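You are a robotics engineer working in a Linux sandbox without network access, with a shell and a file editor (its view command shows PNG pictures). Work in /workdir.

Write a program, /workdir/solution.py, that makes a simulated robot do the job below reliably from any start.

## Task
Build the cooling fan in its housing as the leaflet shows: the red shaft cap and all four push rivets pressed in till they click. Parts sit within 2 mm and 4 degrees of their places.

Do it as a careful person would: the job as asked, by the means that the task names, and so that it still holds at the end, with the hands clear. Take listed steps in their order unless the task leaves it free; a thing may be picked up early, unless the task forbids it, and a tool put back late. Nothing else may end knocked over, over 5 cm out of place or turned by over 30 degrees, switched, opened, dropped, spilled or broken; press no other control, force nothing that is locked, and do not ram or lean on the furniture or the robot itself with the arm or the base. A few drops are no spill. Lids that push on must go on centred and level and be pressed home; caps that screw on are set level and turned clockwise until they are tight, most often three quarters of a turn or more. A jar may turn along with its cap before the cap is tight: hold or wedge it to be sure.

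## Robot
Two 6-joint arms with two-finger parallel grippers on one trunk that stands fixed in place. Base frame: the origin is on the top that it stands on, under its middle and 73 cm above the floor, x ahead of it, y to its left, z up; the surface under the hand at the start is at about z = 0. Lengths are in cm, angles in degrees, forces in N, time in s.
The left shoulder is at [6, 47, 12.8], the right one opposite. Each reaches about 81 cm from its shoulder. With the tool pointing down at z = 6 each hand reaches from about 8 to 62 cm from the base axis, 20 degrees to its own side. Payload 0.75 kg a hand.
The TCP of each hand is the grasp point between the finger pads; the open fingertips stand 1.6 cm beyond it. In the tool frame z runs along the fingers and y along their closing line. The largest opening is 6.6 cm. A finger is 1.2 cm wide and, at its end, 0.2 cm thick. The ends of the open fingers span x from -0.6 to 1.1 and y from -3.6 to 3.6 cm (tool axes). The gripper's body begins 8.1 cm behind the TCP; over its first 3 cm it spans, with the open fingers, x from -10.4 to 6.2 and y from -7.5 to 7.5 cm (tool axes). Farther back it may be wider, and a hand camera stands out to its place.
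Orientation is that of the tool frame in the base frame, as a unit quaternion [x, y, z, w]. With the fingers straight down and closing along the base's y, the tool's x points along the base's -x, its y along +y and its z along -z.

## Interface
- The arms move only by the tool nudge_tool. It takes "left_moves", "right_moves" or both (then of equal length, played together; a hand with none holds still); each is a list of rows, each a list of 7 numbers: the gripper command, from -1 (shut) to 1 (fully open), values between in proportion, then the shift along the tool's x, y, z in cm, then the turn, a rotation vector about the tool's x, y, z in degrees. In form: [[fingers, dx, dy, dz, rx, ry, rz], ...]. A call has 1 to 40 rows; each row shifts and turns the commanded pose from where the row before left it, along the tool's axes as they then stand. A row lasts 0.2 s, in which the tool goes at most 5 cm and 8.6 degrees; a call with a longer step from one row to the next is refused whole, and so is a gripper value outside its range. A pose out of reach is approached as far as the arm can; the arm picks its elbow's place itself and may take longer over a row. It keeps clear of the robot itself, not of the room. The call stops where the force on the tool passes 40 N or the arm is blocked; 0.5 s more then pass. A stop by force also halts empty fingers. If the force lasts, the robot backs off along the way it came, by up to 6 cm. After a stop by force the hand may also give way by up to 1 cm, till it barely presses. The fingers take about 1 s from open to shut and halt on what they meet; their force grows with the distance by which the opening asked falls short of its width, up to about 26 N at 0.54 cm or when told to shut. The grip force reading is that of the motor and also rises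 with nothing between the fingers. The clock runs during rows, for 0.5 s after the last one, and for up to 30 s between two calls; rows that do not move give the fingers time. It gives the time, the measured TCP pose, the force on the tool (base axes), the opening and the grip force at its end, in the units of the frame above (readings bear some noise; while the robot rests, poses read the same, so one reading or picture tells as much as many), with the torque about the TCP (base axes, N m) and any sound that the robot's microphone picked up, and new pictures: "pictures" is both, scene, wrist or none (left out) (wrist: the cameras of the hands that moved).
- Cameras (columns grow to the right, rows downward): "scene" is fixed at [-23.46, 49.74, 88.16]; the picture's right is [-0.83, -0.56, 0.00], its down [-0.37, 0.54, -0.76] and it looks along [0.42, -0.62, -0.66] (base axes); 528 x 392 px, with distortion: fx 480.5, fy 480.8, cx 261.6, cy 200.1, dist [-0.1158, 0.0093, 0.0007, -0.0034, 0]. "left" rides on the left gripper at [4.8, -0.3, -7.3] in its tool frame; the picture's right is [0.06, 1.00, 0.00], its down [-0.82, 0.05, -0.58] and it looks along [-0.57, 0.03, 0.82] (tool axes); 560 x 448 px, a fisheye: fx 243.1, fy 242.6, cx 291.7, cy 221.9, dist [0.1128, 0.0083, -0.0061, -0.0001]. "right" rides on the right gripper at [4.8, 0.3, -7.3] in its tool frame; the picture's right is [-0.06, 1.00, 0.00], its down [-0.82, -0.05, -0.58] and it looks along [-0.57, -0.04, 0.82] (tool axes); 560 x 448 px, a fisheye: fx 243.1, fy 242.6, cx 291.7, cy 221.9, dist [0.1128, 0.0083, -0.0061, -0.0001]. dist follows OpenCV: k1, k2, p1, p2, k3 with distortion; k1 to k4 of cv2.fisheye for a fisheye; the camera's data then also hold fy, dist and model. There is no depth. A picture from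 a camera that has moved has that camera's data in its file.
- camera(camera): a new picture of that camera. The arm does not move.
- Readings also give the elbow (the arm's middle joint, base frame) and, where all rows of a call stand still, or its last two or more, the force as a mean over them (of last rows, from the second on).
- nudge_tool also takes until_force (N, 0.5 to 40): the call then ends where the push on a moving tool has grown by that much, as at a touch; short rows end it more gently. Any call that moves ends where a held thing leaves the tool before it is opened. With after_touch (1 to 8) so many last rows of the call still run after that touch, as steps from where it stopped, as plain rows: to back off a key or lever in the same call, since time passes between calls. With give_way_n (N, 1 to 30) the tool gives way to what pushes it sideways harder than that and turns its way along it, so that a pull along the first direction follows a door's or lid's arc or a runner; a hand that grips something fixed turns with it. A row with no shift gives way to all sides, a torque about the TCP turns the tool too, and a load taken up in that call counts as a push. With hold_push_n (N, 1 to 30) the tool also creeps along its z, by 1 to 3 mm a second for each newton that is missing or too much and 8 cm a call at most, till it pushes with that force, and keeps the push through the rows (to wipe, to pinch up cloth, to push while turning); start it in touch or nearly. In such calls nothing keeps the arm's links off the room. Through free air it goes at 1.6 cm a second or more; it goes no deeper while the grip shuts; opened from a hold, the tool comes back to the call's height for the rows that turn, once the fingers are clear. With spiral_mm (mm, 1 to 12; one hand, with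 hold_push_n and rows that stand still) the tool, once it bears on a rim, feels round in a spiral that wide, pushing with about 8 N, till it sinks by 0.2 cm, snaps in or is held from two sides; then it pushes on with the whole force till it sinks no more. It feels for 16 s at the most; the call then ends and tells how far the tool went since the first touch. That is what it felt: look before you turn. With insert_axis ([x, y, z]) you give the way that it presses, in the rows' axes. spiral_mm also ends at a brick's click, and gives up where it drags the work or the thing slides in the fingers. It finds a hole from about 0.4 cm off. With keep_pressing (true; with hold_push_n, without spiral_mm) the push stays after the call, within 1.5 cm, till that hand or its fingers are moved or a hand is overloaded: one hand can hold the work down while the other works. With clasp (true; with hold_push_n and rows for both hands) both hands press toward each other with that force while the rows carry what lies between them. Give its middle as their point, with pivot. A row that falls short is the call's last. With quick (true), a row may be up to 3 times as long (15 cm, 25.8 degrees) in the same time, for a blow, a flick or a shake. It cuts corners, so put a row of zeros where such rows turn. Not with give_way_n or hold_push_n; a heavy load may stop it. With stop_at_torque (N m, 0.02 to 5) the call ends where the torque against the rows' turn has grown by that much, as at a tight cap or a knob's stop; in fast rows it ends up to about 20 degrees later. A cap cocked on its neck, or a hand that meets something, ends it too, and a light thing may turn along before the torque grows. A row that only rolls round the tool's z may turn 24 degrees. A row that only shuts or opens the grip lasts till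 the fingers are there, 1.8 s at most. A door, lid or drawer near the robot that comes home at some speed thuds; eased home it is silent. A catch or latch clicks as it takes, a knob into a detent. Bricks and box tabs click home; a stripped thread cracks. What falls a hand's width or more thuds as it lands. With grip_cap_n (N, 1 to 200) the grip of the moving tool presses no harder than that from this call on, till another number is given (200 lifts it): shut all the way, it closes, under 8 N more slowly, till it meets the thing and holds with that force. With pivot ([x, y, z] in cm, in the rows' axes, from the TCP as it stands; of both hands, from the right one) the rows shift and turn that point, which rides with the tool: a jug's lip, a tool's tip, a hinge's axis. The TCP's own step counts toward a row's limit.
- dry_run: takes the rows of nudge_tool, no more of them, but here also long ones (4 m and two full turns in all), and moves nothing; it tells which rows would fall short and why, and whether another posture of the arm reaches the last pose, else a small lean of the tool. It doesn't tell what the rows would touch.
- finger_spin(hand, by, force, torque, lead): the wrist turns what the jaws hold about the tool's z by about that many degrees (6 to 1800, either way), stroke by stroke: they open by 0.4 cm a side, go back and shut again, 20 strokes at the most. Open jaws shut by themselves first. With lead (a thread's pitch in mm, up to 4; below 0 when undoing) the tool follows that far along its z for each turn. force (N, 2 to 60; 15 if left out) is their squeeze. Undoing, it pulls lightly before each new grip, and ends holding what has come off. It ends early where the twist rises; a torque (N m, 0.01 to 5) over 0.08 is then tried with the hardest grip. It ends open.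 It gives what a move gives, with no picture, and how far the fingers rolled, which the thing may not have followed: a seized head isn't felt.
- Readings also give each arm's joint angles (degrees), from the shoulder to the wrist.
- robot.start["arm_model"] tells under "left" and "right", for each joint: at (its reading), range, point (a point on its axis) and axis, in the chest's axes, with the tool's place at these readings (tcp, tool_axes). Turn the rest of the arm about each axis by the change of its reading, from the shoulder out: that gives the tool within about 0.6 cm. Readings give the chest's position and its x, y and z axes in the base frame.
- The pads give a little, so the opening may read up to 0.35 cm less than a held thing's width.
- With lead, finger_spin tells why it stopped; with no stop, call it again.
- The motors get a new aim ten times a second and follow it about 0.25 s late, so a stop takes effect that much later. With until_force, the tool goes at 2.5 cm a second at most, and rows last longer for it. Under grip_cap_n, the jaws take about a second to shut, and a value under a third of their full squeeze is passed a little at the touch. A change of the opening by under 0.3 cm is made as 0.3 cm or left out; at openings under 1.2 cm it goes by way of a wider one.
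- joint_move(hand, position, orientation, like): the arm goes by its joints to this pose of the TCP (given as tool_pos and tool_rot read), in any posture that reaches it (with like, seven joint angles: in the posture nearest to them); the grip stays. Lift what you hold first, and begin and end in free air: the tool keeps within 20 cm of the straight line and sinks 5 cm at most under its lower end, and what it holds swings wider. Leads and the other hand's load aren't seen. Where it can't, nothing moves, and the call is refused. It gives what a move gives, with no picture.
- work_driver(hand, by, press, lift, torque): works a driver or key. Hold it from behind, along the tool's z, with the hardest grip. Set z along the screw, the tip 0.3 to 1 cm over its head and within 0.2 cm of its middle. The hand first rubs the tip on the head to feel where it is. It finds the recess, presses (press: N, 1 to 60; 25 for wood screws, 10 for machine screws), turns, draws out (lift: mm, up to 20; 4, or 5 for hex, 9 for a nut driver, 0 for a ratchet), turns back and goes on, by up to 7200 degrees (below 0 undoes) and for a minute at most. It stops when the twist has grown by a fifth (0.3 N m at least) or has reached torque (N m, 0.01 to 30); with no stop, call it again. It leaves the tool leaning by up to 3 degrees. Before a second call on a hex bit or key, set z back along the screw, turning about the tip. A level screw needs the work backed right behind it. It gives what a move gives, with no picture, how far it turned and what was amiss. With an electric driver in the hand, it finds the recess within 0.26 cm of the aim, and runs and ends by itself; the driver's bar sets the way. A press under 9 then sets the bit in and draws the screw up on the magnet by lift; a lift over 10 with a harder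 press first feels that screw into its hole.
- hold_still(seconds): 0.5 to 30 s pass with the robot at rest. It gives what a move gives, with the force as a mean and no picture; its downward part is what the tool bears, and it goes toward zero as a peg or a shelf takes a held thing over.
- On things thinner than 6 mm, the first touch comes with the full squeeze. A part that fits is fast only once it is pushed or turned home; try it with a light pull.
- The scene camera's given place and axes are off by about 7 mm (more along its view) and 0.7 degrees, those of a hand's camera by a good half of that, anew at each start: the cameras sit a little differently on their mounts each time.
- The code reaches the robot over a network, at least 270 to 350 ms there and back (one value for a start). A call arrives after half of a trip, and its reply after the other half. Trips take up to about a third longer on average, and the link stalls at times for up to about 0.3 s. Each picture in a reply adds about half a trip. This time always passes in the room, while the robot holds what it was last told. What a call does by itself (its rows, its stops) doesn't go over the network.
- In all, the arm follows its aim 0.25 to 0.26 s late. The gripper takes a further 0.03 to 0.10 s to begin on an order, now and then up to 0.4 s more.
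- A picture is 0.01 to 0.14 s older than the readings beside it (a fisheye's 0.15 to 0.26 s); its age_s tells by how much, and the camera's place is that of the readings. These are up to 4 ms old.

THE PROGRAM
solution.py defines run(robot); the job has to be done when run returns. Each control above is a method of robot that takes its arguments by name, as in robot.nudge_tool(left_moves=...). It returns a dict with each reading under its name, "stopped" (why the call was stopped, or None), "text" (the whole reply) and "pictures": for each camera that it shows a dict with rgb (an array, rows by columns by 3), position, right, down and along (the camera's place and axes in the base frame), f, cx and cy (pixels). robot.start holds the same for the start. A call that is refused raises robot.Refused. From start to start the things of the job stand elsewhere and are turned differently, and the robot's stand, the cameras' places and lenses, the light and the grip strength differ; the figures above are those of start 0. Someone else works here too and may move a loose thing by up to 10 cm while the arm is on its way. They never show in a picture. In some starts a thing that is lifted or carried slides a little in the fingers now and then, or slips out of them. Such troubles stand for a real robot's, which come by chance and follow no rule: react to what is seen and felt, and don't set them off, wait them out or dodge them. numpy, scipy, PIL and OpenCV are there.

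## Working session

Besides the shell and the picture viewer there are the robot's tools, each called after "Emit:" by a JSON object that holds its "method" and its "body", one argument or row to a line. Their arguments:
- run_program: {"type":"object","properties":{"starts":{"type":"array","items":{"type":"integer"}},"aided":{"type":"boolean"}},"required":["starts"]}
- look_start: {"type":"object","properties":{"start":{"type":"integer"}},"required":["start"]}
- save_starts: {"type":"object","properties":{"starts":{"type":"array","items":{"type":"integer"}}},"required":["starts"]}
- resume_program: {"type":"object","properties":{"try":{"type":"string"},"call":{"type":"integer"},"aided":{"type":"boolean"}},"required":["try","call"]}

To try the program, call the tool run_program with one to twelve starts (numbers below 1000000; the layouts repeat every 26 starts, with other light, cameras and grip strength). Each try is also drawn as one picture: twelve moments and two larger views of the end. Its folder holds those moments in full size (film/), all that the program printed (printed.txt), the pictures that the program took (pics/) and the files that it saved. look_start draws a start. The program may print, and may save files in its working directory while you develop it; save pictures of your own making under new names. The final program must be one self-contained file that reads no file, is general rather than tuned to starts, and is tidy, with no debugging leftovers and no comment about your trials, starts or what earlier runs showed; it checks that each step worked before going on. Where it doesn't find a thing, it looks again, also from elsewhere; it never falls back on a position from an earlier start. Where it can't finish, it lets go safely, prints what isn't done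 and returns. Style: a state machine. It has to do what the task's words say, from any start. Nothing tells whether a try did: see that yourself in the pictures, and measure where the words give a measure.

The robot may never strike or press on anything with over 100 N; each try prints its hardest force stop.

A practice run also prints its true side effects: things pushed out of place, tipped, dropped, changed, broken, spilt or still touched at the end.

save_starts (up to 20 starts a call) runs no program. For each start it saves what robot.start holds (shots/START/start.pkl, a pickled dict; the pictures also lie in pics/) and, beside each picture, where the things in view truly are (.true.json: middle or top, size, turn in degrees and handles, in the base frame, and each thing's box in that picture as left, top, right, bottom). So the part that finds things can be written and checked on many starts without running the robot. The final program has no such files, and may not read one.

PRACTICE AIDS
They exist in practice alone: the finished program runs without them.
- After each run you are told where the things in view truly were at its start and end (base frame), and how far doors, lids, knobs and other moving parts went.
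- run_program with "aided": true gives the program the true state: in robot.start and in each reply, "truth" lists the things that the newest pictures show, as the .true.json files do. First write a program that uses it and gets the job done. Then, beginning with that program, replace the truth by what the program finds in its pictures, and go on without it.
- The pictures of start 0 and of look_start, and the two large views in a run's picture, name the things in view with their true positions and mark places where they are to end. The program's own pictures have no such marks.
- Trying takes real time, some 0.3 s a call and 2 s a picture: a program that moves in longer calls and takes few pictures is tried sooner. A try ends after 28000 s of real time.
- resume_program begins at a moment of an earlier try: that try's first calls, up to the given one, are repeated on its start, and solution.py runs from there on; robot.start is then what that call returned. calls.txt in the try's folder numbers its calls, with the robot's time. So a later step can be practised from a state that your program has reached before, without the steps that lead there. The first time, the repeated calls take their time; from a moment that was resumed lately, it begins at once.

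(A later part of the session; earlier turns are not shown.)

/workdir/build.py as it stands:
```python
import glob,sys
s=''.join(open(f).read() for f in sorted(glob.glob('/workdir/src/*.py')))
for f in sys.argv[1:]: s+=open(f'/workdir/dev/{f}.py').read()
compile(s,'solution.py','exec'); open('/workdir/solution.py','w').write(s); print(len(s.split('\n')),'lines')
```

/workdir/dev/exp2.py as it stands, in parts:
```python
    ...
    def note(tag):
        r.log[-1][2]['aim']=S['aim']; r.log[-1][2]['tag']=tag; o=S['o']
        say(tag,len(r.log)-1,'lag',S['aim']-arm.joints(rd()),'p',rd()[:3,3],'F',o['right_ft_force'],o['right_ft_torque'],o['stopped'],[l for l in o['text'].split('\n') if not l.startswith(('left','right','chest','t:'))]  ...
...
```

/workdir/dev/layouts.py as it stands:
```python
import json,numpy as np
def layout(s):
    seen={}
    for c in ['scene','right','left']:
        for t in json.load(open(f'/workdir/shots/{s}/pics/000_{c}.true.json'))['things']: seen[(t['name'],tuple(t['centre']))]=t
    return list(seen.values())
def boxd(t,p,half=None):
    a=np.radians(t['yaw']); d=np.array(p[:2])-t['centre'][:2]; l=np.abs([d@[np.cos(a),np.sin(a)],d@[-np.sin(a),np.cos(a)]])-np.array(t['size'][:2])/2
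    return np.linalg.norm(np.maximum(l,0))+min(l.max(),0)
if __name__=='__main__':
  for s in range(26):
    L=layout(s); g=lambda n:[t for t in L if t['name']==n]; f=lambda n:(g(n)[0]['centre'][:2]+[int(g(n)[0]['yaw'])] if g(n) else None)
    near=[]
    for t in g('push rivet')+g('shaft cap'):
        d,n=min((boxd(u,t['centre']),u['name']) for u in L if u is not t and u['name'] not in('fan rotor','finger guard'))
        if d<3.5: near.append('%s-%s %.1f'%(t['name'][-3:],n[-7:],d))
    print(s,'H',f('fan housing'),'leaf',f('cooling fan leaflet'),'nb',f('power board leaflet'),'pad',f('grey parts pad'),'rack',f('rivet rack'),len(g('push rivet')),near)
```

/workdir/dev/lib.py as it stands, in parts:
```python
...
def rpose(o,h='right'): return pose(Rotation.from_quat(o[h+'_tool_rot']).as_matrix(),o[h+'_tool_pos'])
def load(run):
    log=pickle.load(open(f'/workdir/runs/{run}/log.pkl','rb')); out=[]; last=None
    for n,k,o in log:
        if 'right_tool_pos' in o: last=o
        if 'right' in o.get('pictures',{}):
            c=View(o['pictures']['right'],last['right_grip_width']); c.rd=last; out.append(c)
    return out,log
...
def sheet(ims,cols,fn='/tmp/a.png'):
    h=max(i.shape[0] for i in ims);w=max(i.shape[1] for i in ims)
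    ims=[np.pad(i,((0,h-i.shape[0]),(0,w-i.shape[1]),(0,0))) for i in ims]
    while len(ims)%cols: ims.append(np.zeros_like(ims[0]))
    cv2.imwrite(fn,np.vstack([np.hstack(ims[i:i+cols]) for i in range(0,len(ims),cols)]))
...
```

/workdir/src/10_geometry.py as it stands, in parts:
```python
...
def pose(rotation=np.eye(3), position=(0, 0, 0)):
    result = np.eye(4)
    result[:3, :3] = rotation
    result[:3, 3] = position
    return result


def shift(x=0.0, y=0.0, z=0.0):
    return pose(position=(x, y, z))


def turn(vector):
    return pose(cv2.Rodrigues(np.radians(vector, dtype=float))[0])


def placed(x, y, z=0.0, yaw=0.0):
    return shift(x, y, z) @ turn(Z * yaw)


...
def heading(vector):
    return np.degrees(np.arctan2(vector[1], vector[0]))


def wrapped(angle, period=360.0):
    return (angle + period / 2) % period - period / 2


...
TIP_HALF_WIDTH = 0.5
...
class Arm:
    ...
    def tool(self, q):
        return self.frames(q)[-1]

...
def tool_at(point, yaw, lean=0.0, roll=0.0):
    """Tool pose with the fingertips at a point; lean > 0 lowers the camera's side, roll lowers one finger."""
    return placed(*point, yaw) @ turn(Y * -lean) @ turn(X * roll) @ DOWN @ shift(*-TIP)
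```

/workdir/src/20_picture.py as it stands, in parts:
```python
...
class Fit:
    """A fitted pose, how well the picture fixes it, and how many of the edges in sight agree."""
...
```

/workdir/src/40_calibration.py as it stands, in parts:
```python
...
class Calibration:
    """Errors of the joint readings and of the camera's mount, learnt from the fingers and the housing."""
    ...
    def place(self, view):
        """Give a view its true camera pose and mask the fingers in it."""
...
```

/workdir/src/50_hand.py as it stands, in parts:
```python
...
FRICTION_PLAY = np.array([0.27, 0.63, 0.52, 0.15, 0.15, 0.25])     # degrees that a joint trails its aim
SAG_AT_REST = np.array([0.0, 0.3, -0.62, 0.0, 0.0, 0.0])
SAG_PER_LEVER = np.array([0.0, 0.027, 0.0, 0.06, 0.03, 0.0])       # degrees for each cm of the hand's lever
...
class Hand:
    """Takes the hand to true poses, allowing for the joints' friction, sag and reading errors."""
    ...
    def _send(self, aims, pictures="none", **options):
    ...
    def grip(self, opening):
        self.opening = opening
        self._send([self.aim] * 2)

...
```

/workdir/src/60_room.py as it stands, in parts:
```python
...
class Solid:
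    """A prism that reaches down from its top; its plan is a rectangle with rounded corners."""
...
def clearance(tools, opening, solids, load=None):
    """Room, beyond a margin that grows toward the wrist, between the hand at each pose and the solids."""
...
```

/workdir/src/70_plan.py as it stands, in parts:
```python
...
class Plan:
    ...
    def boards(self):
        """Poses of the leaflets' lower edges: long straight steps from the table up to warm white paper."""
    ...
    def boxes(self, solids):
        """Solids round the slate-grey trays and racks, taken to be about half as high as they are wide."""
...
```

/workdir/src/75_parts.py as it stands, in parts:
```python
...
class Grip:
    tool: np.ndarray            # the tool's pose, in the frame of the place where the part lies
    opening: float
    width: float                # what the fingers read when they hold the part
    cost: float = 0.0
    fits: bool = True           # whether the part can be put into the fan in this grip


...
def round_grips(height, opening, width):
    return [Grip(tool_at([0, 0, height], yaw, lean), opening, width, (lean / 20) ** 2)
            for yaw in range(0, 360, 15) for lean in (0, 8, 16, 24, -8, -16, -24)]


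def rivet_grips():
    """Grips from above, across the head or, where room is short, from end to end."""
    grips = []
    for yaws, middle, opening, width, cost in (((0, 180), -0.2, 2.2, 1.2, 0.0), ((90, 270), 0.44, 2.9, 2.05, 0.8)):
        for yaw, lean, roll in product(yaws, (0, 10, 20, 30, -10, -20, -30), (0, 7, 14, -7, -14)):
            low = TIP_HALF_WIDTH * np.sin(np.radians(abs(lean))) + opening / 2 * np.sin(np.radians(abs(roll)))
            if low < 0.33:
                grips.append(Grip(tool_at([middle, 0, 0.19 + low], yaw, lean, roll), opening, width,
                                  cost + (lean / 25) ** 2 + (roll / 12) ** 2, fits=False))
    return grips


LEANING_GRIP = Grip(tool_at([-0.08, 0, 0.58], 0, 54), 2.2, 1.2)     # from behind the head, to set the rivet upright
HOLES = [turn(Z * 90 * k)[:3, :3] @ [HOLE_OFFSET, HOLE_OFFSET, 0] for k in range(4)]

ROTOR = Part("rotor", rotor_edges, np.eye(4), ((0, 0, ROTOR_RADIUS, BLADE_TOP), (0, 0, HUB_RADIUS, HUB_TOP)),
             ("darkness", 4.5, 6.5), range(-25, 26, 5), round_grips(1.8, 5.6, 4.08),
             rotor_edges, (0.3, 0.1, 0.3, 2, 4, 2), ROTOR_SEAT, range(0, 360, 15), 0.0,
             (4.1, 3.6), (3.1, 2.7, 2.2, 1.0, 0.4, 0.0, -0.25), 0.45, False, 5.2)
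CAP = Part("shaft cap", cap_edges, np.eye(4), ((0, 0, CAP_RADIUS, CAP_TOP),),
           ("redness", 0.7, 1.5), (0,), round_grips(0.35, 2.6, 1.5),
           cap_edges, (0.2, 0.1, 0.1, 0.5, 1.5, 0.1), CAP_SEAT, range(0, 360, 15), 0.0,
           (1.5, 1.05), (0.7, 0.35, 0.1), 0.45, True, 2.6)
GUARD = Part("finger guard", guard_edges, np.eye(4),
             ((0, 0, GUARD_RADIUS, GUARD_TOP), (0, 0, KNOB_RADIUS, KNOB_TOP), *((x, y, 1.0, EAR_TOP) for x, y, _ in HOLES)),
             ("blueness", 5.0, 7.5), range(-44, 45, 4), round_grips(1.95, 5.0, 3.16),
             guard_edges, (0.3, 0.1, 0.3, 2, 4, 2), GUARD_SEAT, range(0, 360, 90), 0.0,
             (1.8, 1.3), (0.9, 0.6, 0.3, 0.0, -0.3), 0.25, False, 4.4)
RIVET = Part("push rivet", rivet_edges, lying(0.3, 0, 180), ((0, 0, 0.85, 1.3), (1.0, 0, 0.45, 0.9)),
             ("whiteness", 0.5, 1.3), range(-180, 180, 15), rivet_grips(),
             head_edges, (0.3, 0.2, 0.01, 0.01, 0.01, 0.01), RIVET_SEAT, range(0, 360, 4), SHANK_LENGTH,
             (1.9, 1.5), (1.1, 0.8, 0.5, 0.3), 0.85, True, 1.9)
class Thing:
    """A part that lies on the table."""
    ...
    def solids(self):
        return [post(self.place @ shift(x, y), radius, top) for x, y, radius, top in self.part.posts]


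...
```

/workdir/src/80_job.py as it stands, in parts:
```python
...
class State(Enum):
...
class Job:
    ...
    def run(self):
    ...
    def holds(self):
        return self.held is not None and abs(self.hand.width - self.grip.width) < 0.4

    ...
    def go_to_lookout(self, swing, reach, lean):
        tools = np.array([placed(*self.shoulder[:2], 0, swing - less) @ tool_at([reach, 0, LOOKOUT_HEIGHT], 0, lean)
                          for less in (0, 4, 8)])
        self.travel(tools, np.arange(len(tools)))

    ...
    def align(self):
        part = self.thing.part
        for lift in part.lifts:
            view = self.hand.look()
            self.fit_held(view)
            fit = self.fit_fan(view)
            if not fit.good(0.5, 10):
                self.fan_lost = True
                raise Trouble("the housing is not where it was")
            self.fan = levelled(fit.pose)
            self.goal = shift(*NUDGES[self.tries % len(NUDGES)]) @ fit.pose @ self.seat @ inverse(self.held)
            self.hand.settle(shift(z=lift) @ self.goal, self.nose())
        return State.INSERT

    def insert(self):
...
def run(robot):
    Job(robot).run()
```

```bash
cd /workdir && cat > dev/mock.py <<'E'
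"""kinematic dry run of the state machine with true places instead of pictures"""
exec(open('/workdir/dev/lib.py').read())
from layouts import layout
FRICTION_PLAY*=0; SAG_AT_REST*=0; SAG_PER_LEVER*=0
class Refused(Exception): pass
class Mock:
    Refused=Refused
    def __init__(s,n):
        s.start=pickle.load(open(f'/workdir/shots/{n}/start.pkl','rb')); s.T=rpose(s.start); s.w=6.6; s.calls=0; s.rows=0; s.job=None
    def reply(s,text=''):
        s.calls+=1
        return dict(right_tool_pos=s.T[:3,3].copy(),right_tool_rot=Rotation.from_matrix(s.T[:3,:3]).as_quat(),right_grip_width=s.w,text=text,stopped=None,t=0,pictures=s.start['pictures'])
    def joint_move(s,hand,position,orientation): return s.reply()
    def dry_run(s,**k): return s.reply()
    def nudge_tool(s,right_moves,**k):
        for r in right_moves:
            assert np.linalg.norm(r[1:4])<=5 and np.linalg.norm(r[4:])<=8.6,r
            s.T=s.T@pose(turn(r[4:])[:3,:3],r[1:4]); s.rows+=1
        s.w=(r[0]+1)*3.3
        if s.w==0: s.w=s.job.grip.width
        return s.reply()
def lowest(j,solids):
    return clearance(j.hand.tool[None],j.hand.opening,solids)[0]
class MJ(Job):
    def learn_fingers(s): s.go_to_lookout(64,36,-5); s.calibration.finger_fit=1; return State.SURVEY
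    def find_fan(s,v): t=[t for t in s.L if t['name']=='fan housing'][0]; return placed(*t['centre'][:2],0,t['yaw'])
    def map(s):
        s.loose=[]; s.boxes=[]; s.boards=[]
        for t in s.L:
            w=placed(*t['centre'][:2],0,t['yaw']); n=t['name']
            if 'leaflet' in n: s.boards.append(w@turn(Z*90)@shift(-9.95))
            elif n=='rivet rack': s.boxes.append(Solid(w,9.2,2,1.7))
            elif n=='grey parts pad': s.boxes.append(Solid(w,6.2,10.7,5.3))
            for p in (ROTOR,CAP,GUARD,RIVET):
                if n.endswith(p.name): s.loose.append(Thing(p,(w@shift(-.44) if p is RIVET else w)@p.rest))
        if not any(b[1,3]<0 for b in s.boards): s.boards.append(shift(47.4+5*any(t['centre'][0]>34 for t in s.L if t['name']=='grey parts pad'),-22))
        return State.CHOOSE
    def fit_held(s,v): pass
    def fit_fan(s,v): return Fit(s.fan,None,100,100)
    def press(s): s.hand.clicks+=1; return State.RELEASE
    def travel(s,tools,costs):
        i=super().travel(tools,costs)
        if costs[i]>np.min(costs)+1e-9: s.note.append('[alt %.2f>%.2f]'%(costs[i],np.min(costs)))
        s.last=costs[i]; return i
    def grasp(s):
        g=s.grip; room=clearance((s.thing.place@g.tool)[None],g.opening,s.solids())[0]
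        s.note.append('%s%s%.1f'%(s.thing.part.name.split()[-1][:2],'L' if g is LEANING_GRIP else 'E' if g.width>2 and not g.fits else ':',s.last)+('(%.2f)'%room if room<.3 else '')); return super().grasp()
    def carry(s): o=super().carry(); s.note.append('>%.1f'%s.last); return o
Hand.look=lambda s:(s._send([s.aim]),None)[1]
def search(views,model,guesses,*a): return Fit(guesses[0] if model is not housing_edges else J.fan,None,100,100)
def locate(part,views,place,window): return Fit(place@part.rest,None,100,100)
def add(s,v,f): s.sightings.append(1); return f.pose
Calibration.add_sighting=add
for n in map(int,sys.argv[1:]):
    r=Mock(n); J=MJ(r); r.job=J; J.L=layout(n); J.note=[]; t0=time.time(); J.run(); print(n,r.calls,r.rows,'%.0fs'%(time.time()-t0),' '.join(J.note),flush=True)
E
(python dev/mock.py $(seq 0 12) > /tmp/m1.txt 2>&1 &) ; python dev/mock.py $(seq 13 25) > /tmp/m2.txt 2>&1; sleep 5; cat /tmp/m1.txt /tmp/m2.txt | grep -v "is built" | cut -c1-260 | head -70
```

```text
0 281 1443 2s ro:0.1 >0.1 ca:1.2 >0.2 gu:0.3 >0.3 ri:0.4 riL0.0 >0.4 ri:1.0 riL0.0 >0.7 ri:0.3 riL0.0 >0.4 riL0.0 >0.7
APPROACH: there is no room to take the push rivet
1 336 1733 3s ro:0.1 >0.1 ca:0.8 >0.2 gu:0.2 >0.2 ri:0.2 riL0.0 >1.0 riE1.7 riL0.0 >0.5 ri:0.4 riL0.0 >0.3 ri:0.2 riL0.0 >0.4
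2 278 1381 2s ro:0.3 >0.2 ca:1.1 >0.2 gu:0.3 >0.3 ri:0.3 riL0.0 >0.6 riL0.0 >0.4 ri:0.3 riL0.0 >0.5 ri:0.8 riL0.0 >0.4
3 296 1468 3s ro:0.3 >0.1 ca:0.1 >0.1 gu:0.2 >0.2 ri:1.4 riL0.0 >0.7 ri:1.0 riL0.0 >0.4 ri:0.3 riL0.0 >0.3 ri:0.6 riL0.0 >0.4
4 293 1326 2s ro:0.1 >0.2 ca:0.2 >0.1 gu:0.3 >0.3 ri:1.2 riL0.0 >1.3 ri:0.4 riL0.0 >0.5 ri:0.3 riL0.0 >0.4 ri:1.0 riL0.0 >0.4
5 277 1286 2s ro:0.3 >0.2 ca:0.1 >0.1 gu:0.3 >0.3 ri:1.0 riL0.0 >1.3 riL0.0 >0.5 ri:0.4 riL0.0 >0.4 ri:1.2 riL0.0 >0.4
6 334 1726 3s ro:0.1 >0.1 ca:0.1 >0.1 gu:0.2 >0.2 ri:0.5 riL0.0 >0.9 ri:0.3 riL0.0 >0.4 riE1.6 riL0.0 >0.4 ri:0.7 riL0.0 >0.4
7 294 1395 3s ro:0.2 >0.1 ca:0.8 >0.2 gu:0.2 >0.2 ri:0.9 riL0.0 >0.6 ri:0.6 riL0.0 >0.3 ri:1.3 riL0.0 >0.4 ri:0.7 riL0.0 >0.4
8 295 1372 3s ro:0.3 >0.2 ca:0.4 >0.2 gu:0.5 >0.6 ri:0.3 riL0.0 >0.9 ri:0.3 riL0.0 >0.5 ri:1.8 riL0.0 >0.7 ri:0.3 riL0.0 >0.4
9 280 1418 2s ro:0.4 >0.5 ca:0.5 >0.4 gu:0.7 >1.0 riL0.0 >0.7 ri:0.4 riL0.0 >0.7 ri:0.3 riL0.0 >0.3 ri:0.3 riL0.0 >0.3
10 278 1357 2s ro:0.1 >0.1 ca:0.2 >0.2 gu:0.2 >0.2 ri:0.7 riL0.0 >0.9 riL0.0 >0.5 [alt 2.09>1.89] ri:2.1 riL0.0 >0.3 ri:0.3 riL0.0 >0.3
11 260 1260 2s ro:0.2 >0.3 ca:2.7 >0.3 gu:0.8 >0.5 ri:0.4 riL0.0 >0.8 riL0.0 >0.3 riL0.0 >0.6 ri:0.4 riL0.0 >0.4
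12 260 1280 2s ro:0.2 >0.2 ca:1.0 >0.3 gu:0.3 >0.3 ri:1.2 riL0.0 >0.9 riL0.0 >0.5 riL0.0 >0.4 ri:1.1 riL0.0 >0.4
13 277 1304 2s ro:0.3 >0.1 ca:0.4 >0.6 gu:0.4 >0.2 ri:0.2 riL0.0 >1.3 riL0.0 >0.5 ri:0.3 riL0.0 >0.5 ri:0.2 riL0.0 >0.5
14 295 1494 3s ro:0.4 >0.4 ca:0.5 >0.5 gu:0.7 >1.0 ri:5.8(0.11) riL0.0 >0.7 ri:0.3 riL0.0 >0.5 ri:0.3 riL0.0 >0.4 ri:0.3 riL0.0 >0.3
15 295 1479 3s ro:0.3 >0.2 ca:1.0 >0.4 gu:0.3 >0.3 ri:1.0 riL0.0 >0.4 ri:0.3 riL0.0 >0.4 ri:1.0 riL0.0 >0.5 ri:0.4 riL0.0 >0.5
16 261 1317 2s ro:0.1 >0.1 ca:1.7 >0.2 gu:0.2 >0.2 ri:1.2 riL0.0 >1.0 riL0.0 >0.4 ri:0.2 riL0.0 >0.6 riL0.0 >0.4
17 280 1438 2s ro:0.4 >0.2 ca:0.3 >0.2 gu:0.6 >0.7 ri:0.7 riL0.0 >0.4 riL0.0 >0.5 ri:0.7 riL0.0 >0.4 ri:1.5 riL0.0 >0.4
18 297 1478 3s ro:0.2 >0.2 ca:0.1 >0.1 gu:0.9 >0.3 riE1.6 riL0.0 >0.5 ri:1.0 riL0.0 >0.6 ri:0.8 riL0.0 >0.4 ri:0.3 riL0.0 >0.6
19 294 1456 3s ro:0.1 >0.1 ca:0.1 >0.1 gu:0.2 >0.3 riE1.8 riL0.0 >0.6 ri:0.3 riL0.0 >0.3 riE2.0 riL0.0 >0.4 riE6.3(-0.24) riL0.0 >0.4
20 278 1288 2s ro:0.1 >0.2 ca:0.2 >0.2 gu:0.3 >0.3 ri:0.2 riL0.0 >0.6 ri:0.5 riL0.0 >0.5 ri:0.3 riL0.0 >0.4 riL0.0 >0.6
21 294 1340 3s ro:0.1 >0.2 ca:0.2 >0.2 gu:0.3 >0.4 ri:0.1 riL0.0 >0.6 ri:0.3 riL0.0 >0.4 ri:1.7 riL0.0 >0.6 ri:2.2 riL0.0 >0.5
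22 293 1407 3s ro:0.4 >0.2 ca:0.4 >0.6 gu:0.4 >0.2 ri:0.3 riL0.0 >0.4 ri:0.2 riL0.0 >0.4 ri:0.4 riL0.0 >0.4 riE2.1 riL0.0 >0.5
23 296 1398 3s ro:0.2 >0.2 ca:0.8 >0.1 gu:0.1 >0.2 ri:0.8 riL0.0 >0.8 ri:0.3 riL0.0 >0.5 ri:0.3 riL0.0 >0.4 ri:0.3 riL0.0 >0.4
24 296 1454 3s ro:0.2 >0.1 ca:0.2 >0.2 gu:0.4 >0.4 ri:2.2(0.10) riL0.0 >1.1 riE3.6(0.04) riL0.0 >0.3 ri:0.3 riL0.0 >0.4 riE1.5 riL0.0 >0.4
25 294 1323 3s ro:0.2 >0.2 ca:1.7 >0.2 gu:0.5 >0.4 ri:0.2 riL0.0 >0.7 ri:0.3 riL0.0 >0.4 ri:0.5 riL0.0 >0.6 ri:0.2 riL0.0 >0.4
```

```bash
cd /workdir && cat > /tmp/tight.py <<'E'
exec(open('/workdir/dev/lib.py').read())
from layouts import layout
ims=[]
for n in map(int,sys.argv[1:]):
    L=layout(n); im=np.full((420,420,3),255,np.uint8); sc=9
    P=lambda p:np.c_[(12-p[:,1])*sc*1.0,(52-p[:,0])*sc].astype(np.int32)
    for t in L:
        w=placed(*t['centre'][:2],0,t['yaw']); a,b=np.array(t['size'][:2])/2
        if t['name']=='push rivet':
            cv2.polylines(im,[P(carry(w,[[-1.04,.65,0],[-.14,.65,0],[-.14,.22,0],[1.04,0,0],[-.14,-.22,0],[-.14,-.65,0],[-1.04,-.65,0]]))],True,(0,0,255),1)
        else: cv2.polylines(im,[P(carry(w,[[a,b,0],[a,-b,0],[-a,-b,0],[-a,b,0]]))],True,(0,0,0),1)
    cv2.putText(im,str(n),(3,14),0,.5,(0,0,0),1); ims.append(im)
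sheet(ims,2)
E
python /tmp/tight.py 1 14 19 24
```

```text
(no output)
```

View /tmp/a.png

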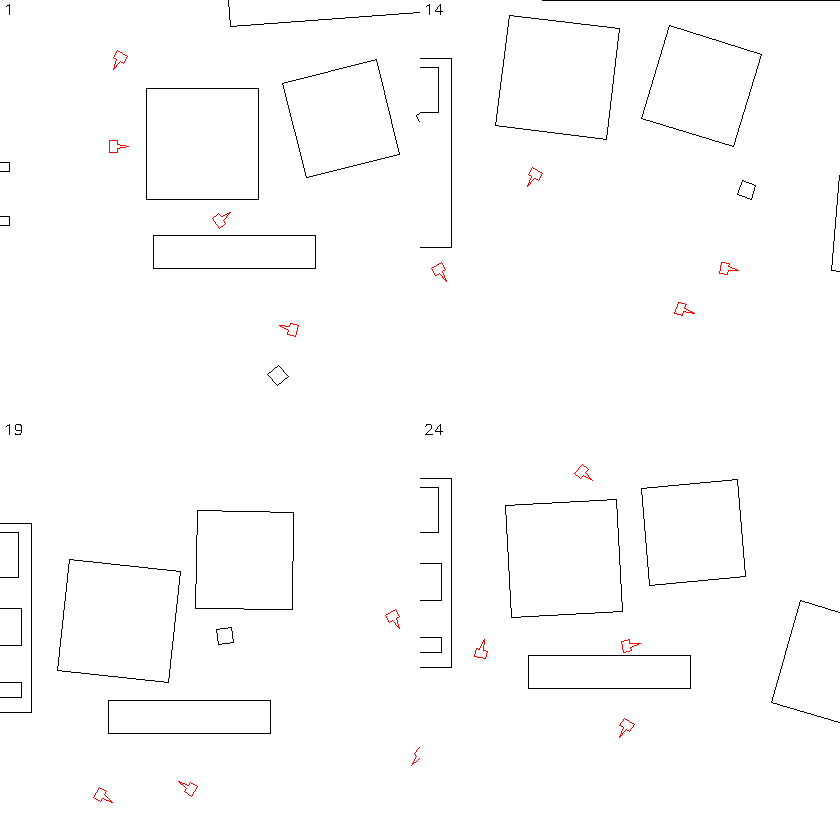

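```bash
cd /workdir && cat dev/exp1.py | head -50; for r in 008_start0 008_start1 009_start0 010_start0; do echo $r; head -c 1500 runs/$r/out.txt; done; grep -h -i "fall short\|short by" runs/*/out.txt | cut -c1-300 | sort | uniq -c | sort -rn | head -8
```

```text
def body(r):
    arm=Arm([6,-47,12.8]); S={'o':r.start}
    def rd(): o=S['o']; return pose(Rotation.from_quat(o['right_tool_rot']).as_matrix(),o['right_tool_pos'])
    def jm(T):
        S['o']=r.joint_move(hand='right',position=list(T[:3,3]),orientation=list(Rotation.from_matrix(T[:3,:3]).as_quat())); S['aim']=arm.joints(T); note('jm')
    def note(tag):
        r.log[-1][2]['aim']=S['aim']; r.log[-1][2]['tag']=tag; o=S['o']
        say(tag,len(r.log)-1,'lag',S['aim']-arm.joints(rd()),'p',rd()[:3,3],'F',o['right_ft_force'],o['right_ft_torque'],o['stopped'],[l for l in o['text'].split('\n') if not l.startswith(('left','right','chest','t:'))] if tag[0]!='m' else '')
    def go(q,tag='m',g=-1,pad=1,**k):
        a=S['aim']; d=difference(arm.tool(q),arm.tool(a)); n=int(max(1,np.linalg.norm(d[:3])/2.5+1,np.abs(q-a).max()/4+1)); rows=[]; c=arm.tool(a)
        for i in range(n):
            t=arm.tool(a+(q-a)*(i+1)/n); s=inverse(c)@t; c=t; rows.append([g,*map(float,s[:3,3]),*map(float,rotation_vector(s[:3,:3]))])
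        rows+=[[g,0,0,0,0,0,0]]*pad
        for i in range(0,len(rows),40): S['o']=r.nudge_tool(right_moves=rows[i:i+40],pictures='none',**k)
        S['aim']=q; note(tag)
    if r.start['left_tool_pos'][1]<30: r.joint_move(hand='left',position=[35,40,26],orientation=[0,1,0,0])
    jm(tool_at([30,-30,20],20))
    rng=np.random.default_rng(1)
    for p,yaw,lean in [([30,-25,14],40,0),([36,-4,11],50,0),([25,-30,12],-40,0),([20,-20,12],100,0),([34,-10,14],50,45),([34,-10,14],170,-40),([32,-12,14],-60,-40),([36,-8,14],0,30),([36,-34,12],20,45),([22,-12,14],60,-15),([42,2,12],50,25)]:
        q=arm.joints(tool_at(p,yaw,lean)); go(q,'mfar')
        for s in (1,-1): go(q+s*np.array([1.5,2.2,-2.2,1.5,1.5,2])*(1 if s>0 else .3),'mpm')
    for k in range(16):
        go(S['aim']+rng.normal(0,1,6)*[.4,.9,.8,.3,.3,.4],'msmall')
    go(arm.joints(tool_at([30,-25,14],40)),'mfar')
    # pressing on the bare table
    P=[t for t in r.start['truth'] if t['foot_top_z'][0]<.5 and 'leaflet' not in t['name']]
    spot=np.array([22.,-31.5]) 
    if S.get('press',True) and min(np.hypot(*(np.array(t['centre'][:2])-spot))-max(t['size'][:2])*.6 for t in P)>2:
        for z in [4,2,1,.5,0,-.5,-1,-1.5,-2,-2.5,-3,-3.5,-4,-2,0,4]: go(arm.joints(tool_at([*spot,z],40)),'mpress%.1f'%z,pad=2)
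        go(arm.joints(tool_at([*spot,-4],40)),'until6',pad=0,until_force=6)
        S['o']=r.nudge_tool(right_moves=[[-1,0,0,0,0,0,0]]*3,pictures='none'); note('still')
        S['o']=r.nudge_tool(right_moves=[[-1,0,0,-3,0,0,0]],pictures='none'); note('up3')
        jm(tool_at([*spot,4],40)); go(arm.joints(tool_at([*spot,1],40)),'m')
        S['o']=r.nudge_tool(right_moves=[[-1,0,0,0,0,0,0]]*20,pictures='none',hold_push_n=20); note('hold20')
        S['o']=r.nudge_tool(right_moves=[[-1,0,0,0,0,0,0]]*3,pictures='none'); note('still')
        S['o']=r.nudge_tool(right_moves=[[-1,0,0,-3,0,0,0]],pictures='none'); note('up3')
        jm(tool_at([*spot,8],40))
run=recorded(body)
008_start0
jm 1 lag [ 0.32 -0.16 -0.07  0.11 -0.07  0.24] p [ 30.38 -30.08  21.49] F [0.7, -0.2, 2.5] [-0.07, 0.03, 0.08] None []
mfar 2 lag [ 0.21 -0.   -0.2   0.24 -0.15 -0.59] p [ 30.26 -25.05  15.51] F [0.2, -0.4, 2.0] [-0.04, 0.06, -0.11] None 
mpm 3 lag [ 0.38 -0.11 -1.19  0.24  0.33  0.35] p [ 29.63 -23.9   14.8 ] F [-2.1, -3.4, -1.7] [0.0, -0.09, 0.12] None 
mpm 4 lag [-0.3  -1.31  0.14 -0.15 -0.39 -0.29] p [ 30.21 -25.08  14.98] F [3.8, 3.8, 1.4] [-0.01, 0.07, -0.07] None 
Traceback (most recent call last):
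  File "solution.py", line 672, in run
    try: body(r)
         ~~~~^^^
  File "solution.py", line 696, in body
    q=arm.joints(tool_at(p,yaw,lean)); go(q,'mfar')
                                       ~~^^^^^^^^^^
  File "solution.py", line 686, in go
    a=S['aim']; d=difference(arm.tool(q),arm.tool(a)); n=int(max(1,np.linalg.norm(d[:3])/2.5+1,np.abs(q-a).max()/4+1)); rows=[]; c=arm.tool(a)
                  ~~~~~~~~~~^^^^^^^^^^^^^^^^^^^^^^^^^
  File "solution.py", line 51, in difference
    return np.r_[a[:3, 3] - b[:3, 3], rotation_vector(a[:3, :3] @ b[:3, :3].T)]
                                      ~~~~~~~~~~~~~~~^^^^^^^^^^^^^^^^^^^^^^^^^
  File "solution.py", line 46, in rotation_vector
    return Rotation.from_matrix(rotation).as_rotvec(degrees=True)
           ~~~~~~~~~~~~~~~~~~~~^^^^^^^^^^
  File "scipy/spatial/transform/_rotation.pyx", line 1159, in scipy.spatial.transform._rotation.Rotation.from_matrix
jm 1 lag [ 0.26 -0.1  -0.13  0.01 -0.03  0.4 ] p [ 30.33 -30.03  21.49] F [1.0, -0.3, 2.6] [-0.01, 0.01, 0.05] None []
mfar 2 lag [ 0.17 -0.33 -0.    0.1  -0.33 -0.44] p [ 30.25 -24.97  15.42] F [-0.4, 0.1, 1.2] [-0.02, 0.05, -0.09] None 
mpm 3 lag [ 0.1  -0.19 -1.    0.35 -0.08 -0.07] p [ 29.51 -23.84  14.85] F [-2.2, -2.6, -0.1] [-0.07, 0.02, 0.05] None 
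mpm 4 lag [-0.2  -1.17 -0.07 -0.06 -0.1  -0.22] p [ 30.26 -25.15  14.95] F [3.4, 4.3, 1.3] [0.01, 0.07, -0.09] None 
Traceback (most recent call last):
  File "solution.py", line 672, in run
    try: body(r)
         ~~~~^^^
  File "solution.py", line 696, in body
    q=arm.joints(tool_at(p,yaw,lean)); go(q,'mfar')
                                       ~~^^^^^^^^^^
  File "solution.py", line 686, in go
    a=S['aim']; d=difference(arm.tool(q),arm.tool(a)); n=int(max(1,np.linalg.norm(d[:3])/2.5+1,np.abs(q-a).max()/4+1)); rows=[]; c=arm.tool(a)
                  ~~~~~~~~~~^^^^^^^^^^^^^^^^^^^^^^^^^
  File "solution.py", line 51, in difference
    return np.r_[a[:3, 3] - b[:3, 3], rotation_vector(a[:3, :3] @ b[:3, :3].T)]
                                      ~~~~~~~~~~~~~~~^^^^^^^^^^^^^^^^^^^^^^^^^
  File "solution.py", line 46, in rotation_vector
    return Rotation.from_matrix(rotation).as_rotvec(degrees=True)
           ~~~~~~~~~~~~~~~~~~~~^^^^^^^^^^
  File "scipy/spatial/transform/_rotation.pyx", line 1159, in scipy.spatial.transform._rotation.Rotation.from_matrix
jm 1 lag [ 0.3  -0.16  0.05  0.11 -0.19  0.33] p [ 30.38 -30.07  21.55] F [0.7, -0.2, 2.6] [-0.07, 0.04, 0.08] None []
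mfar 2 lag [ 0.25 -0.2   0.01  0.19 -0.26 -0.53] p [ 30.32 -25.01  15.5 ] F [0.2, -0.6, 1.9] [-0.04, 0.06, -0.11] None 
mpm 3 lag [ 0.5  -0.01 -1.26  0.03  0.39  0.63] p [ 29.62 -23.91  14.82] F [-2.4, -3.5, -1.8] [-0.01, -0.1, 0.13] None 
mpm 4 lag [-0.26 -1.31  0.03 -0.26 -0.23 -0.22] p [ 30.2  -25.07  14.92] F [3.8, 3.8, 1.3] [-0.01, 0.06, -0.07] None 
mfar 5 lag [ 0.21 -0.59 -0.93  0.12  0.12  0.1 ] p [36.21 -4.15 11.59] F [-6.8, -7.9, -2.6] [0.07, -0.04, 0.06] None 
mpm 6 lag [ 0.2  -0.36 -1.37  0.01  0.38  0.18] p [34.7  -2.92 10.7 ] F [-4.9, -8.0, -1.3] [0.04, -0.07, 0.06] None 
mpm 7 lag [-0.06 -2.46  0.4  -0.25 -0.35 -0.02] p [36.49 -4.09 10.82] F [5.6, 8.0, -0.7] [0.09, 0.01, -0.08] None 
mfar 8 lag [-0.39 -0.85 -0.08  0.04 -0.09  0.34] p [ 25.08 -30.12  13.19] F [3.8, 3.9, 0.7] [-0.05, 0.05, 0.04] None 
mpm 9 lag [ 0.41 -0.09 -0.94  0.14 -0.21  0.34] p [ 24.67 -29.44  13.22] F [-3.0, -3.1, -0.8] [0.04, -0.07, 0.09] None 
mpm 10 lag [-0.26 -0.6  -0.1  -0.21 -0.15 -0.37] p [ 25.12 -30.51  13.26] F [2.4, 3.5, 0.9] [-0.04, 0.1, -0.07] None 
mfar 11 lag [ 0.27 -0.12 -0.99  0.14  0.14 -0.29] p [ 19.9  -20.2   13.06] F [-1.3, -3.9, -1.6] [0.07, 0.0, -0.07] None 
mpm 12 lag [ 0.32 -0.17 -0.88  0.16 -0.09  0.25] p [ 19.05 -19.08  13.  ] F [-0.5, -3.2, -0.2] [0.05, -0.04, 0.07] None 
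mpm 13 lag [-0.39 -1.16  0.17  0.05 -0.5  -0.31] p [ 20.   -20.03  13.1 ] F010_start0
jm 1 lag [ 0.27 -0.12 -0.04  0.11 -0.15  0.3 ] p [ 30.35 -30.07  21.53] F [1.0, 0.0, 2.5] [-0.07, 0.04, 0.08] None []
jm 2 lag [ 0.14 -0.27 -1.2   0.03 -0.12 -0.58] p [ 32.96 -10.3   12.78] F [-4.6, -5.1, -1.2] [-0.1, 0.06, -0.09] None []
m0 3 lag [ 0.09 -0.37 -0.17  0.02 -0.13 -0.38] p [33.18 -9.92 11.23] F [1.2, 1.7, 2.1] [-0.06, 0.03, -0.04] None 
mzero 4 lag [ 0.15 -0.43 -0.13 -0.14 -0.15 -0.28] p [33.18 -9.91 11.2 ] F [0.7, 1.2, 2.6] [-0.08, -0.01, -0.08] None 
mzero 5 lag [ 0.11 -0.4  -0.26 -0.03 -0.11 -0.23] p [33.16 -9.95 11.16] F [0.7, 0.4, 2.2] [-0.1, 0.03, -0.05] None 
mzero 6 lag [ 0.11 -0.38 -0.32 -0.03 -0.06 -0.24] p [33.15 -9.96 11.14] F [0.5, 0.5, 0.9] [-0.06, -0.01, -0.06] None 
mzero 7 lag [ 0.13 -0.44 -0.3  -0.09 -0.14 -0.2 ] p [33.14 -9.97 11.11] F [0.8, 1.0, 1.4] [-0.07, 0.01, -0.07] None 
mzero 8 lag [ 0.12 -0.47 -0.31 -0.09 -0.09 -0.21] p [33.14 -9.96 11.08] F [-0.8, -0.5, 0.8] [-0.1, 0.02, -0.06] None 
mhold 9 lag [ 0.08 -0.54 -0.27 -0.04 -0.21 -0.37] p [33.11 -9.97 11.04] F [0.3, -0.2, 0.6] [-0.04, 0.0, -0.07] None 
mhold 10 lag [ 0.08 -0.51 -0.4  -0.04 -0.11 -0.37] p [33.09 -9.99 11.  ] F [-0.9, 0.2, 1.1] [-0.02, -0.02, -0.05] None 
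mz05 11 lag [ 0.14 -0.59 -0.27 -0.1  -0.26 -0.19] p [ 33.12 -10.    10.95] F [0.1, 0.1, 0.8] [-0.05, 0.0, -0.04] None 
mz05 12 lag [ 0.11 -0.58 -0.21 -0.04 -0.23 -0.23] p [33.14 -9.97 10.94] F [-0.3, 0.3, 1.7] [-0.04, 0.05, -0.01] None 
mz05 13 lag [ 0.11 -0.48 -0.27 -0.03 -0.02 -0.24] p [33.17 -9.93 10.94] F [0.1, 0.4, 2
```

```bash
cd /workdir && python - <<'E'
import pickle,glob,collections
exec(open('/workdir/dev/lib.py').read())
seen=collections.Counter()
for f in sorted(glob.glob('runs/*/log.pkl')):
    log=pickle.load(open(f,'rb')); mx=0
    for n,k,o in log:
        t=o.get('text','')
        if 'right_joint angles' in o: mx=max(mx,o['right_joint angles'][0])
        if 'short' in t or o.get('stopped'):
            m=[l for l in t.split('\n') if not l.startswith(('left','right_','right j','chest','t:'))]
            if seen[f]<2: print(f[5:16],n,o.get('right_joint angles'),str(m)[:330])
            seen[f]+=1
    print(f[5:16],'max q1',mx)
E
python - <<'E'
import sys; sys.path.insert(0,'/workdir/dev')
from layouts import *
import numpy as np
for s in range(26):
    for t in layout(s):
        if t['name'] in('push rivet','shaft cap'):
            x,y=t['centre'][:2]; a=np.degrees(np.arctan2(y+47,x-6))
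            if a>80: print(s,t['name'][-3:],x,y,t['yaw'],round(a),end=' | ')
E
```

```text
004_start0/ nudge_tool [76.4, -0.5, 0.0, 112.2, -1.2, 69.0, 5.3] ["right hand out of reach, approached as far as the arm can: row 12 (row 12: the arm would meet the robot's body; short by 2.6 cm and 5.0 degrees)"]
004_start0/ nudge_tool [76.4, -0.5, 0.0, 112.2, -1.2, 69.0, 5.3] ["right hand out of reach, approached as far as the arm can: row 1 (row 1: the arm would meet the robot's body; short by 2.4 cm and 4.0 degrees)"]
004_start0/ max q1 76.5
005_start0/ nudge_tool [76.5, 5.0, 0.0, 112.7, -1.0, 63.4, 76.9] ["right hand out of reach, approached as far as the arm can: row 6 (row 6: the arm would meet the robot's body; short by 2.0 cm and 0.0 degrees)"]
005_start0/ max q1 76.5
006_start0/ dry_run None ["right hand would fall short: row 1, 2, 3 (row 1: the arm would meet the robot's body; short by 12.0 cm and 46.0 degrees; no clear posture reaches the last pose from here)"]
006_start0/ dry_run None ["right hand would fall short: row 1, 2, 3 (row 1: the arm would meet the robot's body; short by 12.0 cm and 28.0 degrees; no clear posture reaches the last pose from here)"]
006_start0/ max q1 76.5
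006_start2/ max q1 69.5
006_start5/ max q1 71.4
008_start0/ max q1 43.7
008_start1/ max q1 43.9
009_start0/ nudge_tool [43.7, -7.7, 0.0, 144.1, -0.1, 43.6, 3.4] ['stops so far: 1, the hardest at 54 N', 'stopped in row 2 (right hand): the force on the tool passed its limit at 54 N (the readings are from after the stop); the commanded pose is now the measured one']
009_start0/ nudge_tool [43.7, -7.7, 0.0, 144.1, -0.1, 43.7, 3.5] ['stops so far: 2, the hardest at 54 N', 'stopped in row 3 (right hand): the force on the tool passed its limit at 43 N (the readings are from after the stop); the commanded pose is now the measured one']
009_start0/ max q1 71.7
009_start1/ nudge_tool [43.8, -7.8, 0.0, 144.3, -0.1, 43.6, 3.4] ['stops so far: 1, the hardest at 49 N', 'stopped in row 3 (right hand): the force on the tool passed its limit at 49 N (the readings are from after the stop); the commanded pose is now the measured one']
009_start1/ nudge_tool [43.8, -7.8, 0.0, 144.3, -0.1, 43.8, 3.4] ['stops so far: 2, the hardest at 49 N', 'stopped in row 3 (right hand): the force on the tool passed its limit at 44 N (the readings are from after the stop); the commanded pose is now the measured one']
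009_start1/ max q1 71.8
010_start0/ max q1 55.1
011_start0/ max q1 74.0
012_start0/ max q1 61.7
013_start0/ max q1 68.8
014_start1/ max q1 73.8
014_start13 max q1 72.0
014_start19 nudge_tool [50.7, -21.6, 0.0, 110.5, 0.1, 91.6, -0.1] ['the right upper arm leant on something, up to 35 N', 'stops so far: 1', 'stopped in row 11 (right hand): the arm was blocked; the commanded pose is now the measured one']
014_start19 max q1 64.0
014_start24 max q1 73.5
014_start6/ max q1 72.0
0 cap 10.5 -9.7 146.0 83 | 1 cap 10.3 -18.9 -50.0 81 | 2 cap 11.5 -7.0 160.0 82 | 3 vet 13.3 1.9 -45.0 82 | 3 vet 11.6 -8.5 150.0 82 | 4 vet 14.5 2.6 115.0 80 | 5 vet 12.3 -6.2 -5.0 81 | 5 vet 4.7 -13.3 150.0 92 | 7 cap 9.2 -22.6 -138.0 83 | 10 vet 11.4 1.1 -43.0 84 | 11 cap 7.2 -8.9 -82.0 88 | 11 vet 13.1 -0.9 159.0 81 | 12 cap 6.9 -23.5 83.0 88 | 12 vet 9.8 -11.6 -39.0 84 | 15 vet 6.7 -28.9 -152.0 88 | 16 cap 10.5 -5.6 37.0 84 | 17 vet 12.3 1.5 4.0 83 | 18 vet 12.6 0.2 136.0 82 | 19 vet 11.3 -8.7 58.0 82 | 19 vet 10.1 0.4 -122.0 85 | 21 vet 12.2 0.3 33.0 83 | 22 vet 9.0 -13.0 102.0 85 | 23 vet 12.6 -9.1 27.0 80 | 25 cap 9.0 -12.6 -130.0 85 | 
```

```bash
cd /workdir && python - <<'E'
p='src/75_parts.py'; s=open(p).read()
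a=s.index("def rivet_grips"); b=s.index("LEANING_GRIP =")
s=s[:a]+'''def rivet_grips():
    """Grips from above: across the head or, where room is short, aslant or from end to end."""
    grips = []
    for yaw, lean, roll in product(range(0, 360, 15), (0, 10, 20, 30, -10, -20, -30), (0, 7, 14, -7, -14)):
        askew = abs(wrapped(yaw, 180))
        middle, opening, widths = (0.44, 2.9, (1.7, 2.4)) if askew == 90 else (-0.16, 2.2 if askew < 20 else 2.5, (0.9, 1.9))
        low = TIP_HALF_WIDTH * np.sin(np.radians(abs(lean))) + opening / 2 * np.sin(np.radians(abs(roll)))
        if low < 0.33 and not 45 < askew < 90:
            cost = min(askew / 45, 1) * 1.2 + (lean / 25) ** 2 + (roll / 12) ** 2
            grips.append(Grip(tool_at([middle, 0, 0.19 + low], yaw, lean, roll), opening, widths, cost, fits=False))
    return grips


'''+s[b:]
s=s.replace("    width: float                # what the fingers read when they hold the part","    widths: tuple               # between which the fingers read when they hold the part")
s=s.replace("opening, width, (lean / 20) ** 2)","opening, (width - 0.35, width + 0.35), (lean / 20) ** 2)")
s=s.replace("0, 54), 2.2, 1.2)     #","0, 54), 2.2, (1.0, 1.45))    #")
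open(p,'w').write(s)
p='src/80_job.py'; s=open(p).read()
s=s.replace("abs(self.hand.width - self.grip.width) < 0.4","self.grip.widths[0] < self.hand.width < self.grip.widths[1]")
s=s.replace("                self.fan_lost = True\n","")
open(p,'w').write(s)
p='dev/mock.py'; s=open(p).read()
s=s.replace("s.job.grip.width","np.mean(s.job.grip.widths)").replace("'E' if g.width>2 and not g.fits else ':'","'[%d]'%abs(wrapped(heading(g.tool[:3,1])-90,180)) if not g.fits else ':'")
open(p,'w').write(s)
E
python dev/mock.py 1 6 14 18 19 22 24 | grep -v "is built"; python build.py recorder trace
```

```text
1 297 1484 3s ro:0.1 >0.1 ca:0.8 >0.2 gu:0.2 >0.2 ri[0]0.2 riL0.0 >1.0 ri[1]1.8 riL0.0 >0.5 ri[0]0.4 riL0.0 >0.3 ri[45]3.8(0.06) riL0.0 >0.3
6 334 1726 3s ro:0.1 >0.1 ca:0.1 >0.1 gu:0.2 >0.2 ri[0]0.5 riL0.0 >0.9 ri[0]0.3 riL0.0 >0.4 ri[90]2.0 riL0.0 >0.4 ri[0]0.7 riL0.0 >0.4
14 295 1501 3s ro:0.4 >0.4 ca:0.5 >0.5 gu:0.7 >1.0 ri[15]3.0 riL0.0 >0.7 ri[0]0.3 riL0.0 >0.5 ri[0]0.3 riL0.0 >0.4 ri[0]0.3 riL0.0 >0.3
18 299 1529 3s ro:0.2 >0.2 ca:0.1 >0.1 gu:0.9 >0.3 ri[0]1.7 riL0.0 >0.8 ri[0]1.0 riL0.0 >0.6 ri[1]0.8 riL0.0 >0.4 ri[0]0.3 riL0.0 >0.6
19 294 1453 3s ro:0.1 >0.1 ca:0.1 >0.1 gu:0.2 >0.3 ri[17]1.7 riL0.0 >0.5 ri[0]0.3 riL0.0 >0.3 ri[90]2.4 riL0.0 >0.4 [alt 4.14>3.78] ri[47]4.1 riL0.0 >0.3
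22 292 1370 3s ro:0.4 >0.2 ca:0.4 >0.6 gu:0.4 >0.2 ri[0]0.3 riL0.0 >0.4 ri[0]0.2 riL0.0 >0.4 ri[0]0.4 riL0.0 >0.4 ri[17]1.7 riL0.0 >0.5
24 295 1420 3s ro:0.2 >0.1 ca:0.2 >0.2 gu:0.4 >0.4 ri[45]1.6 riL0.0 >1.2 ri[88]3.7(0.04) riL0.0 >0.3 ri[0]0.3 riL0.0 >0.4 ri[90]1.9 riL0.0 >0.4
1734 lines
```

Emit:
{"method": "run_program", "body": {
  "starts": [0,5],
  "aided": true
}}

```text
start 0: the program ran to its end; ended at 738 s after 394 calls; force stops 0; side effects: none; picture: runs/015_start0/film.png
truly, at the start (base frame, cm): fan housing middle [29.7, -3.3, 2.1], turned 82.0 degrees; fan rotor middle [37.2, -20.0, 1.2], turned -90.0 degrees; finger guard middle [31.7, -41.8, 1.4], turned -52.0 degrees; shaft cap middle [10.5, -9.7, 0.6], turned 146.0 degrees; push rivet middle [24.3, -21.1, 0.7], turned -47.0 degrees; push rivet middle [19.6, 4.3, 0.7], turned -92.0 degrees; push rivet middle [39.9, -8.2, 0.7], turned -178.0 degrees; push rivet middle [14.9, -23.2, 0.7], turned -159.0 degrees; pink parts pad middle [30.0, 55.5, 0.6], turned -90.0 degrees; power board leaflet middle [57.4, 35.0, 13.3], turned -90.0 degrees; control card middle [36.5, 17.9, 3.2], turned 180.0 degrees; cartridge fuse middle [28.5, 17.8, 1.7], turned -90.0 degrees; cartridge fuse middle [22.5, 17.8, 1.7], turned -90.0 degrees; grey parts pad middle [30.0, 14.5, 1.1], turned -90.0 degrees; finned rectifier middle [37.0, 11.3, 3.0], turned 0.0 degrees; cooling fan leaflet middle [56.9, -22.8, 13.3], turned -91.0 degrees
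truly, at the end (base frame, cm): fan housing middle [29.5, -3.4, 2.1], turned 83.0 degrees; fan rotor middle [29.5, -3.3, 2.2], turned -65.0 degrees; finger guard middle [29.6, -3.3, 4.9], turned -7.0 degrees; shaft cap middle [29.5, -3.4, 4.0], turned 138.0 degrees; push rivet middle [23.7, -7.9, 4.0], turned 143.0 degrees; push rivet middle [34.1, -9.2, 4.0], turned 120.0 degrees; push rivet middle [35.4, 1.2, 4.0], turned -117.0 degrees; push rivet middle [25.0, 2.5, 4.0], turned -34.0 degrees; pink parts pad middle [30.0, 55.5, 0.6], turned -90.0 degrees; power board leaflet middle [57.4, 35.0, 13.3], turned -90.0 degrees; cooling fan leaflet middle [56.9, -22.8, 13.3], turned -91.0 degrees; control card middle [36.5, 17.9, 3.2], turned 180.0 degrees; cartridge fuse middle [28.5, 17.8, 1.7], turned -90.0 degrees; cartridge fuse middle [22.5, 17.8, 1.7], turned -90.0 degrees; grey parts pad middle [30.0, 14.5, 1.1], turned -90.0 degrees; finned rectifier middle [37.0, 11.3, 3.0], turned 0.0 degrees
The fan is built.

start 5: the program ran to its end; ended at 870 s after 470 calls; force stops 0; side effects: none; picture: runs/015_start5/film.png
truly, at the start (base frame, cm): fan housing middle [35.7, -3.2, 2.1], turned -176.0 degrees; fan rotor middle [31.3, -17.9, 1.2], turned -89.0 degrees; finger guard middle [33.1, -41.2, 1.4], turned 16.0 degrees; shaft cap middle [24.1, 2.9, 0.6], turned -31.0 degrees; push rivet middle [12.3, -6.2, 0.7], turned -5.0 degrees; push rivet middle [4.7, -13.3, 0.7], turned 150.0 degrees; push rivet middle [15.2, -10.6, 0.7], turned -48.0 degrees; push rivet middle [12.6, -28.8, 0.7], turned -10.0 degrees; pink parts pad middle [30.0, 55.5, 0.6], turned -90.0 degrees; power board leaflet middle [57.4, 35.0, 13.3], turned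 -90.0 degrees; control card middle [36.5, 17.9, 3.2], turned 180.0 degrees; cartridge fuse middle [28.5, 17.8, 1.7], turned -90.0 degrees; cooling fan leaflet middle [57.4, -22.0, 13.3], turned -90.0 degrees; cartridge fuse middle [22.5, 17.8, 1.7], turned -90.0 degrees; grey parts pad middle [30.0, 14.5, 1.1], turned -90.0 degrees; finned rectifier middle [37.0, 11.3, 3.0], turned 0.0 degrees
truly, at the end (base frame, cm): fan housing middle [35.4, -3.2, 2.1], turned -176.0 degrees; fan rotor middle [35.4, -3.2, 2.2], turned -83.0 degrees; finger guard middle [35.4, -3.2, 4.9], turned 94.0 degrees; shaft cap middle [35.4, -3.2, 4.0], turned -43.0 degrees; push rivet middle [40.3, 2.4, 4.0], turned -149.0 degrees; push rivet middle [4.7, -13.3, 0.7], turned 150.0 degrees; push rivet middle [29.8, 1.6, 4.0], turned -31.0 degrees; push rivet middle [41.0, -8.1, 4.0], turned -54.0 degrees; pink parts pad middle [30.0, 55.5, 0.6], turned -90.0 degrees; power board leaflet middle [57.4, 35.0, 13.3], turned -90.0 degrees; cooling fan leaflet middle [57.4, -22.0, 13.3], turned -90.0 degrees; control card middle [36.5, 17.9, 3.2], turned 180.0 degrees; cartridge fuse middle [28.5, 17.8, 1.7], turned -90.0 degrees; cartridge fuse middle [22.5, 17.8, 1.7], turned -90.0 degrees; grey parts pad middle [30.0, 14.5, 1.1], turned -90.0 degrees; finned rectifier middle [37.0, 11.3, 3.0], turned 0.0 degrees
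APPROACH: there is no room to take the push rivet
APPROACH: there is no room to take the push rivet
APPROACH: there is no room to take the push rivet
Not fitted: 1 of the 4 push rivets.
```

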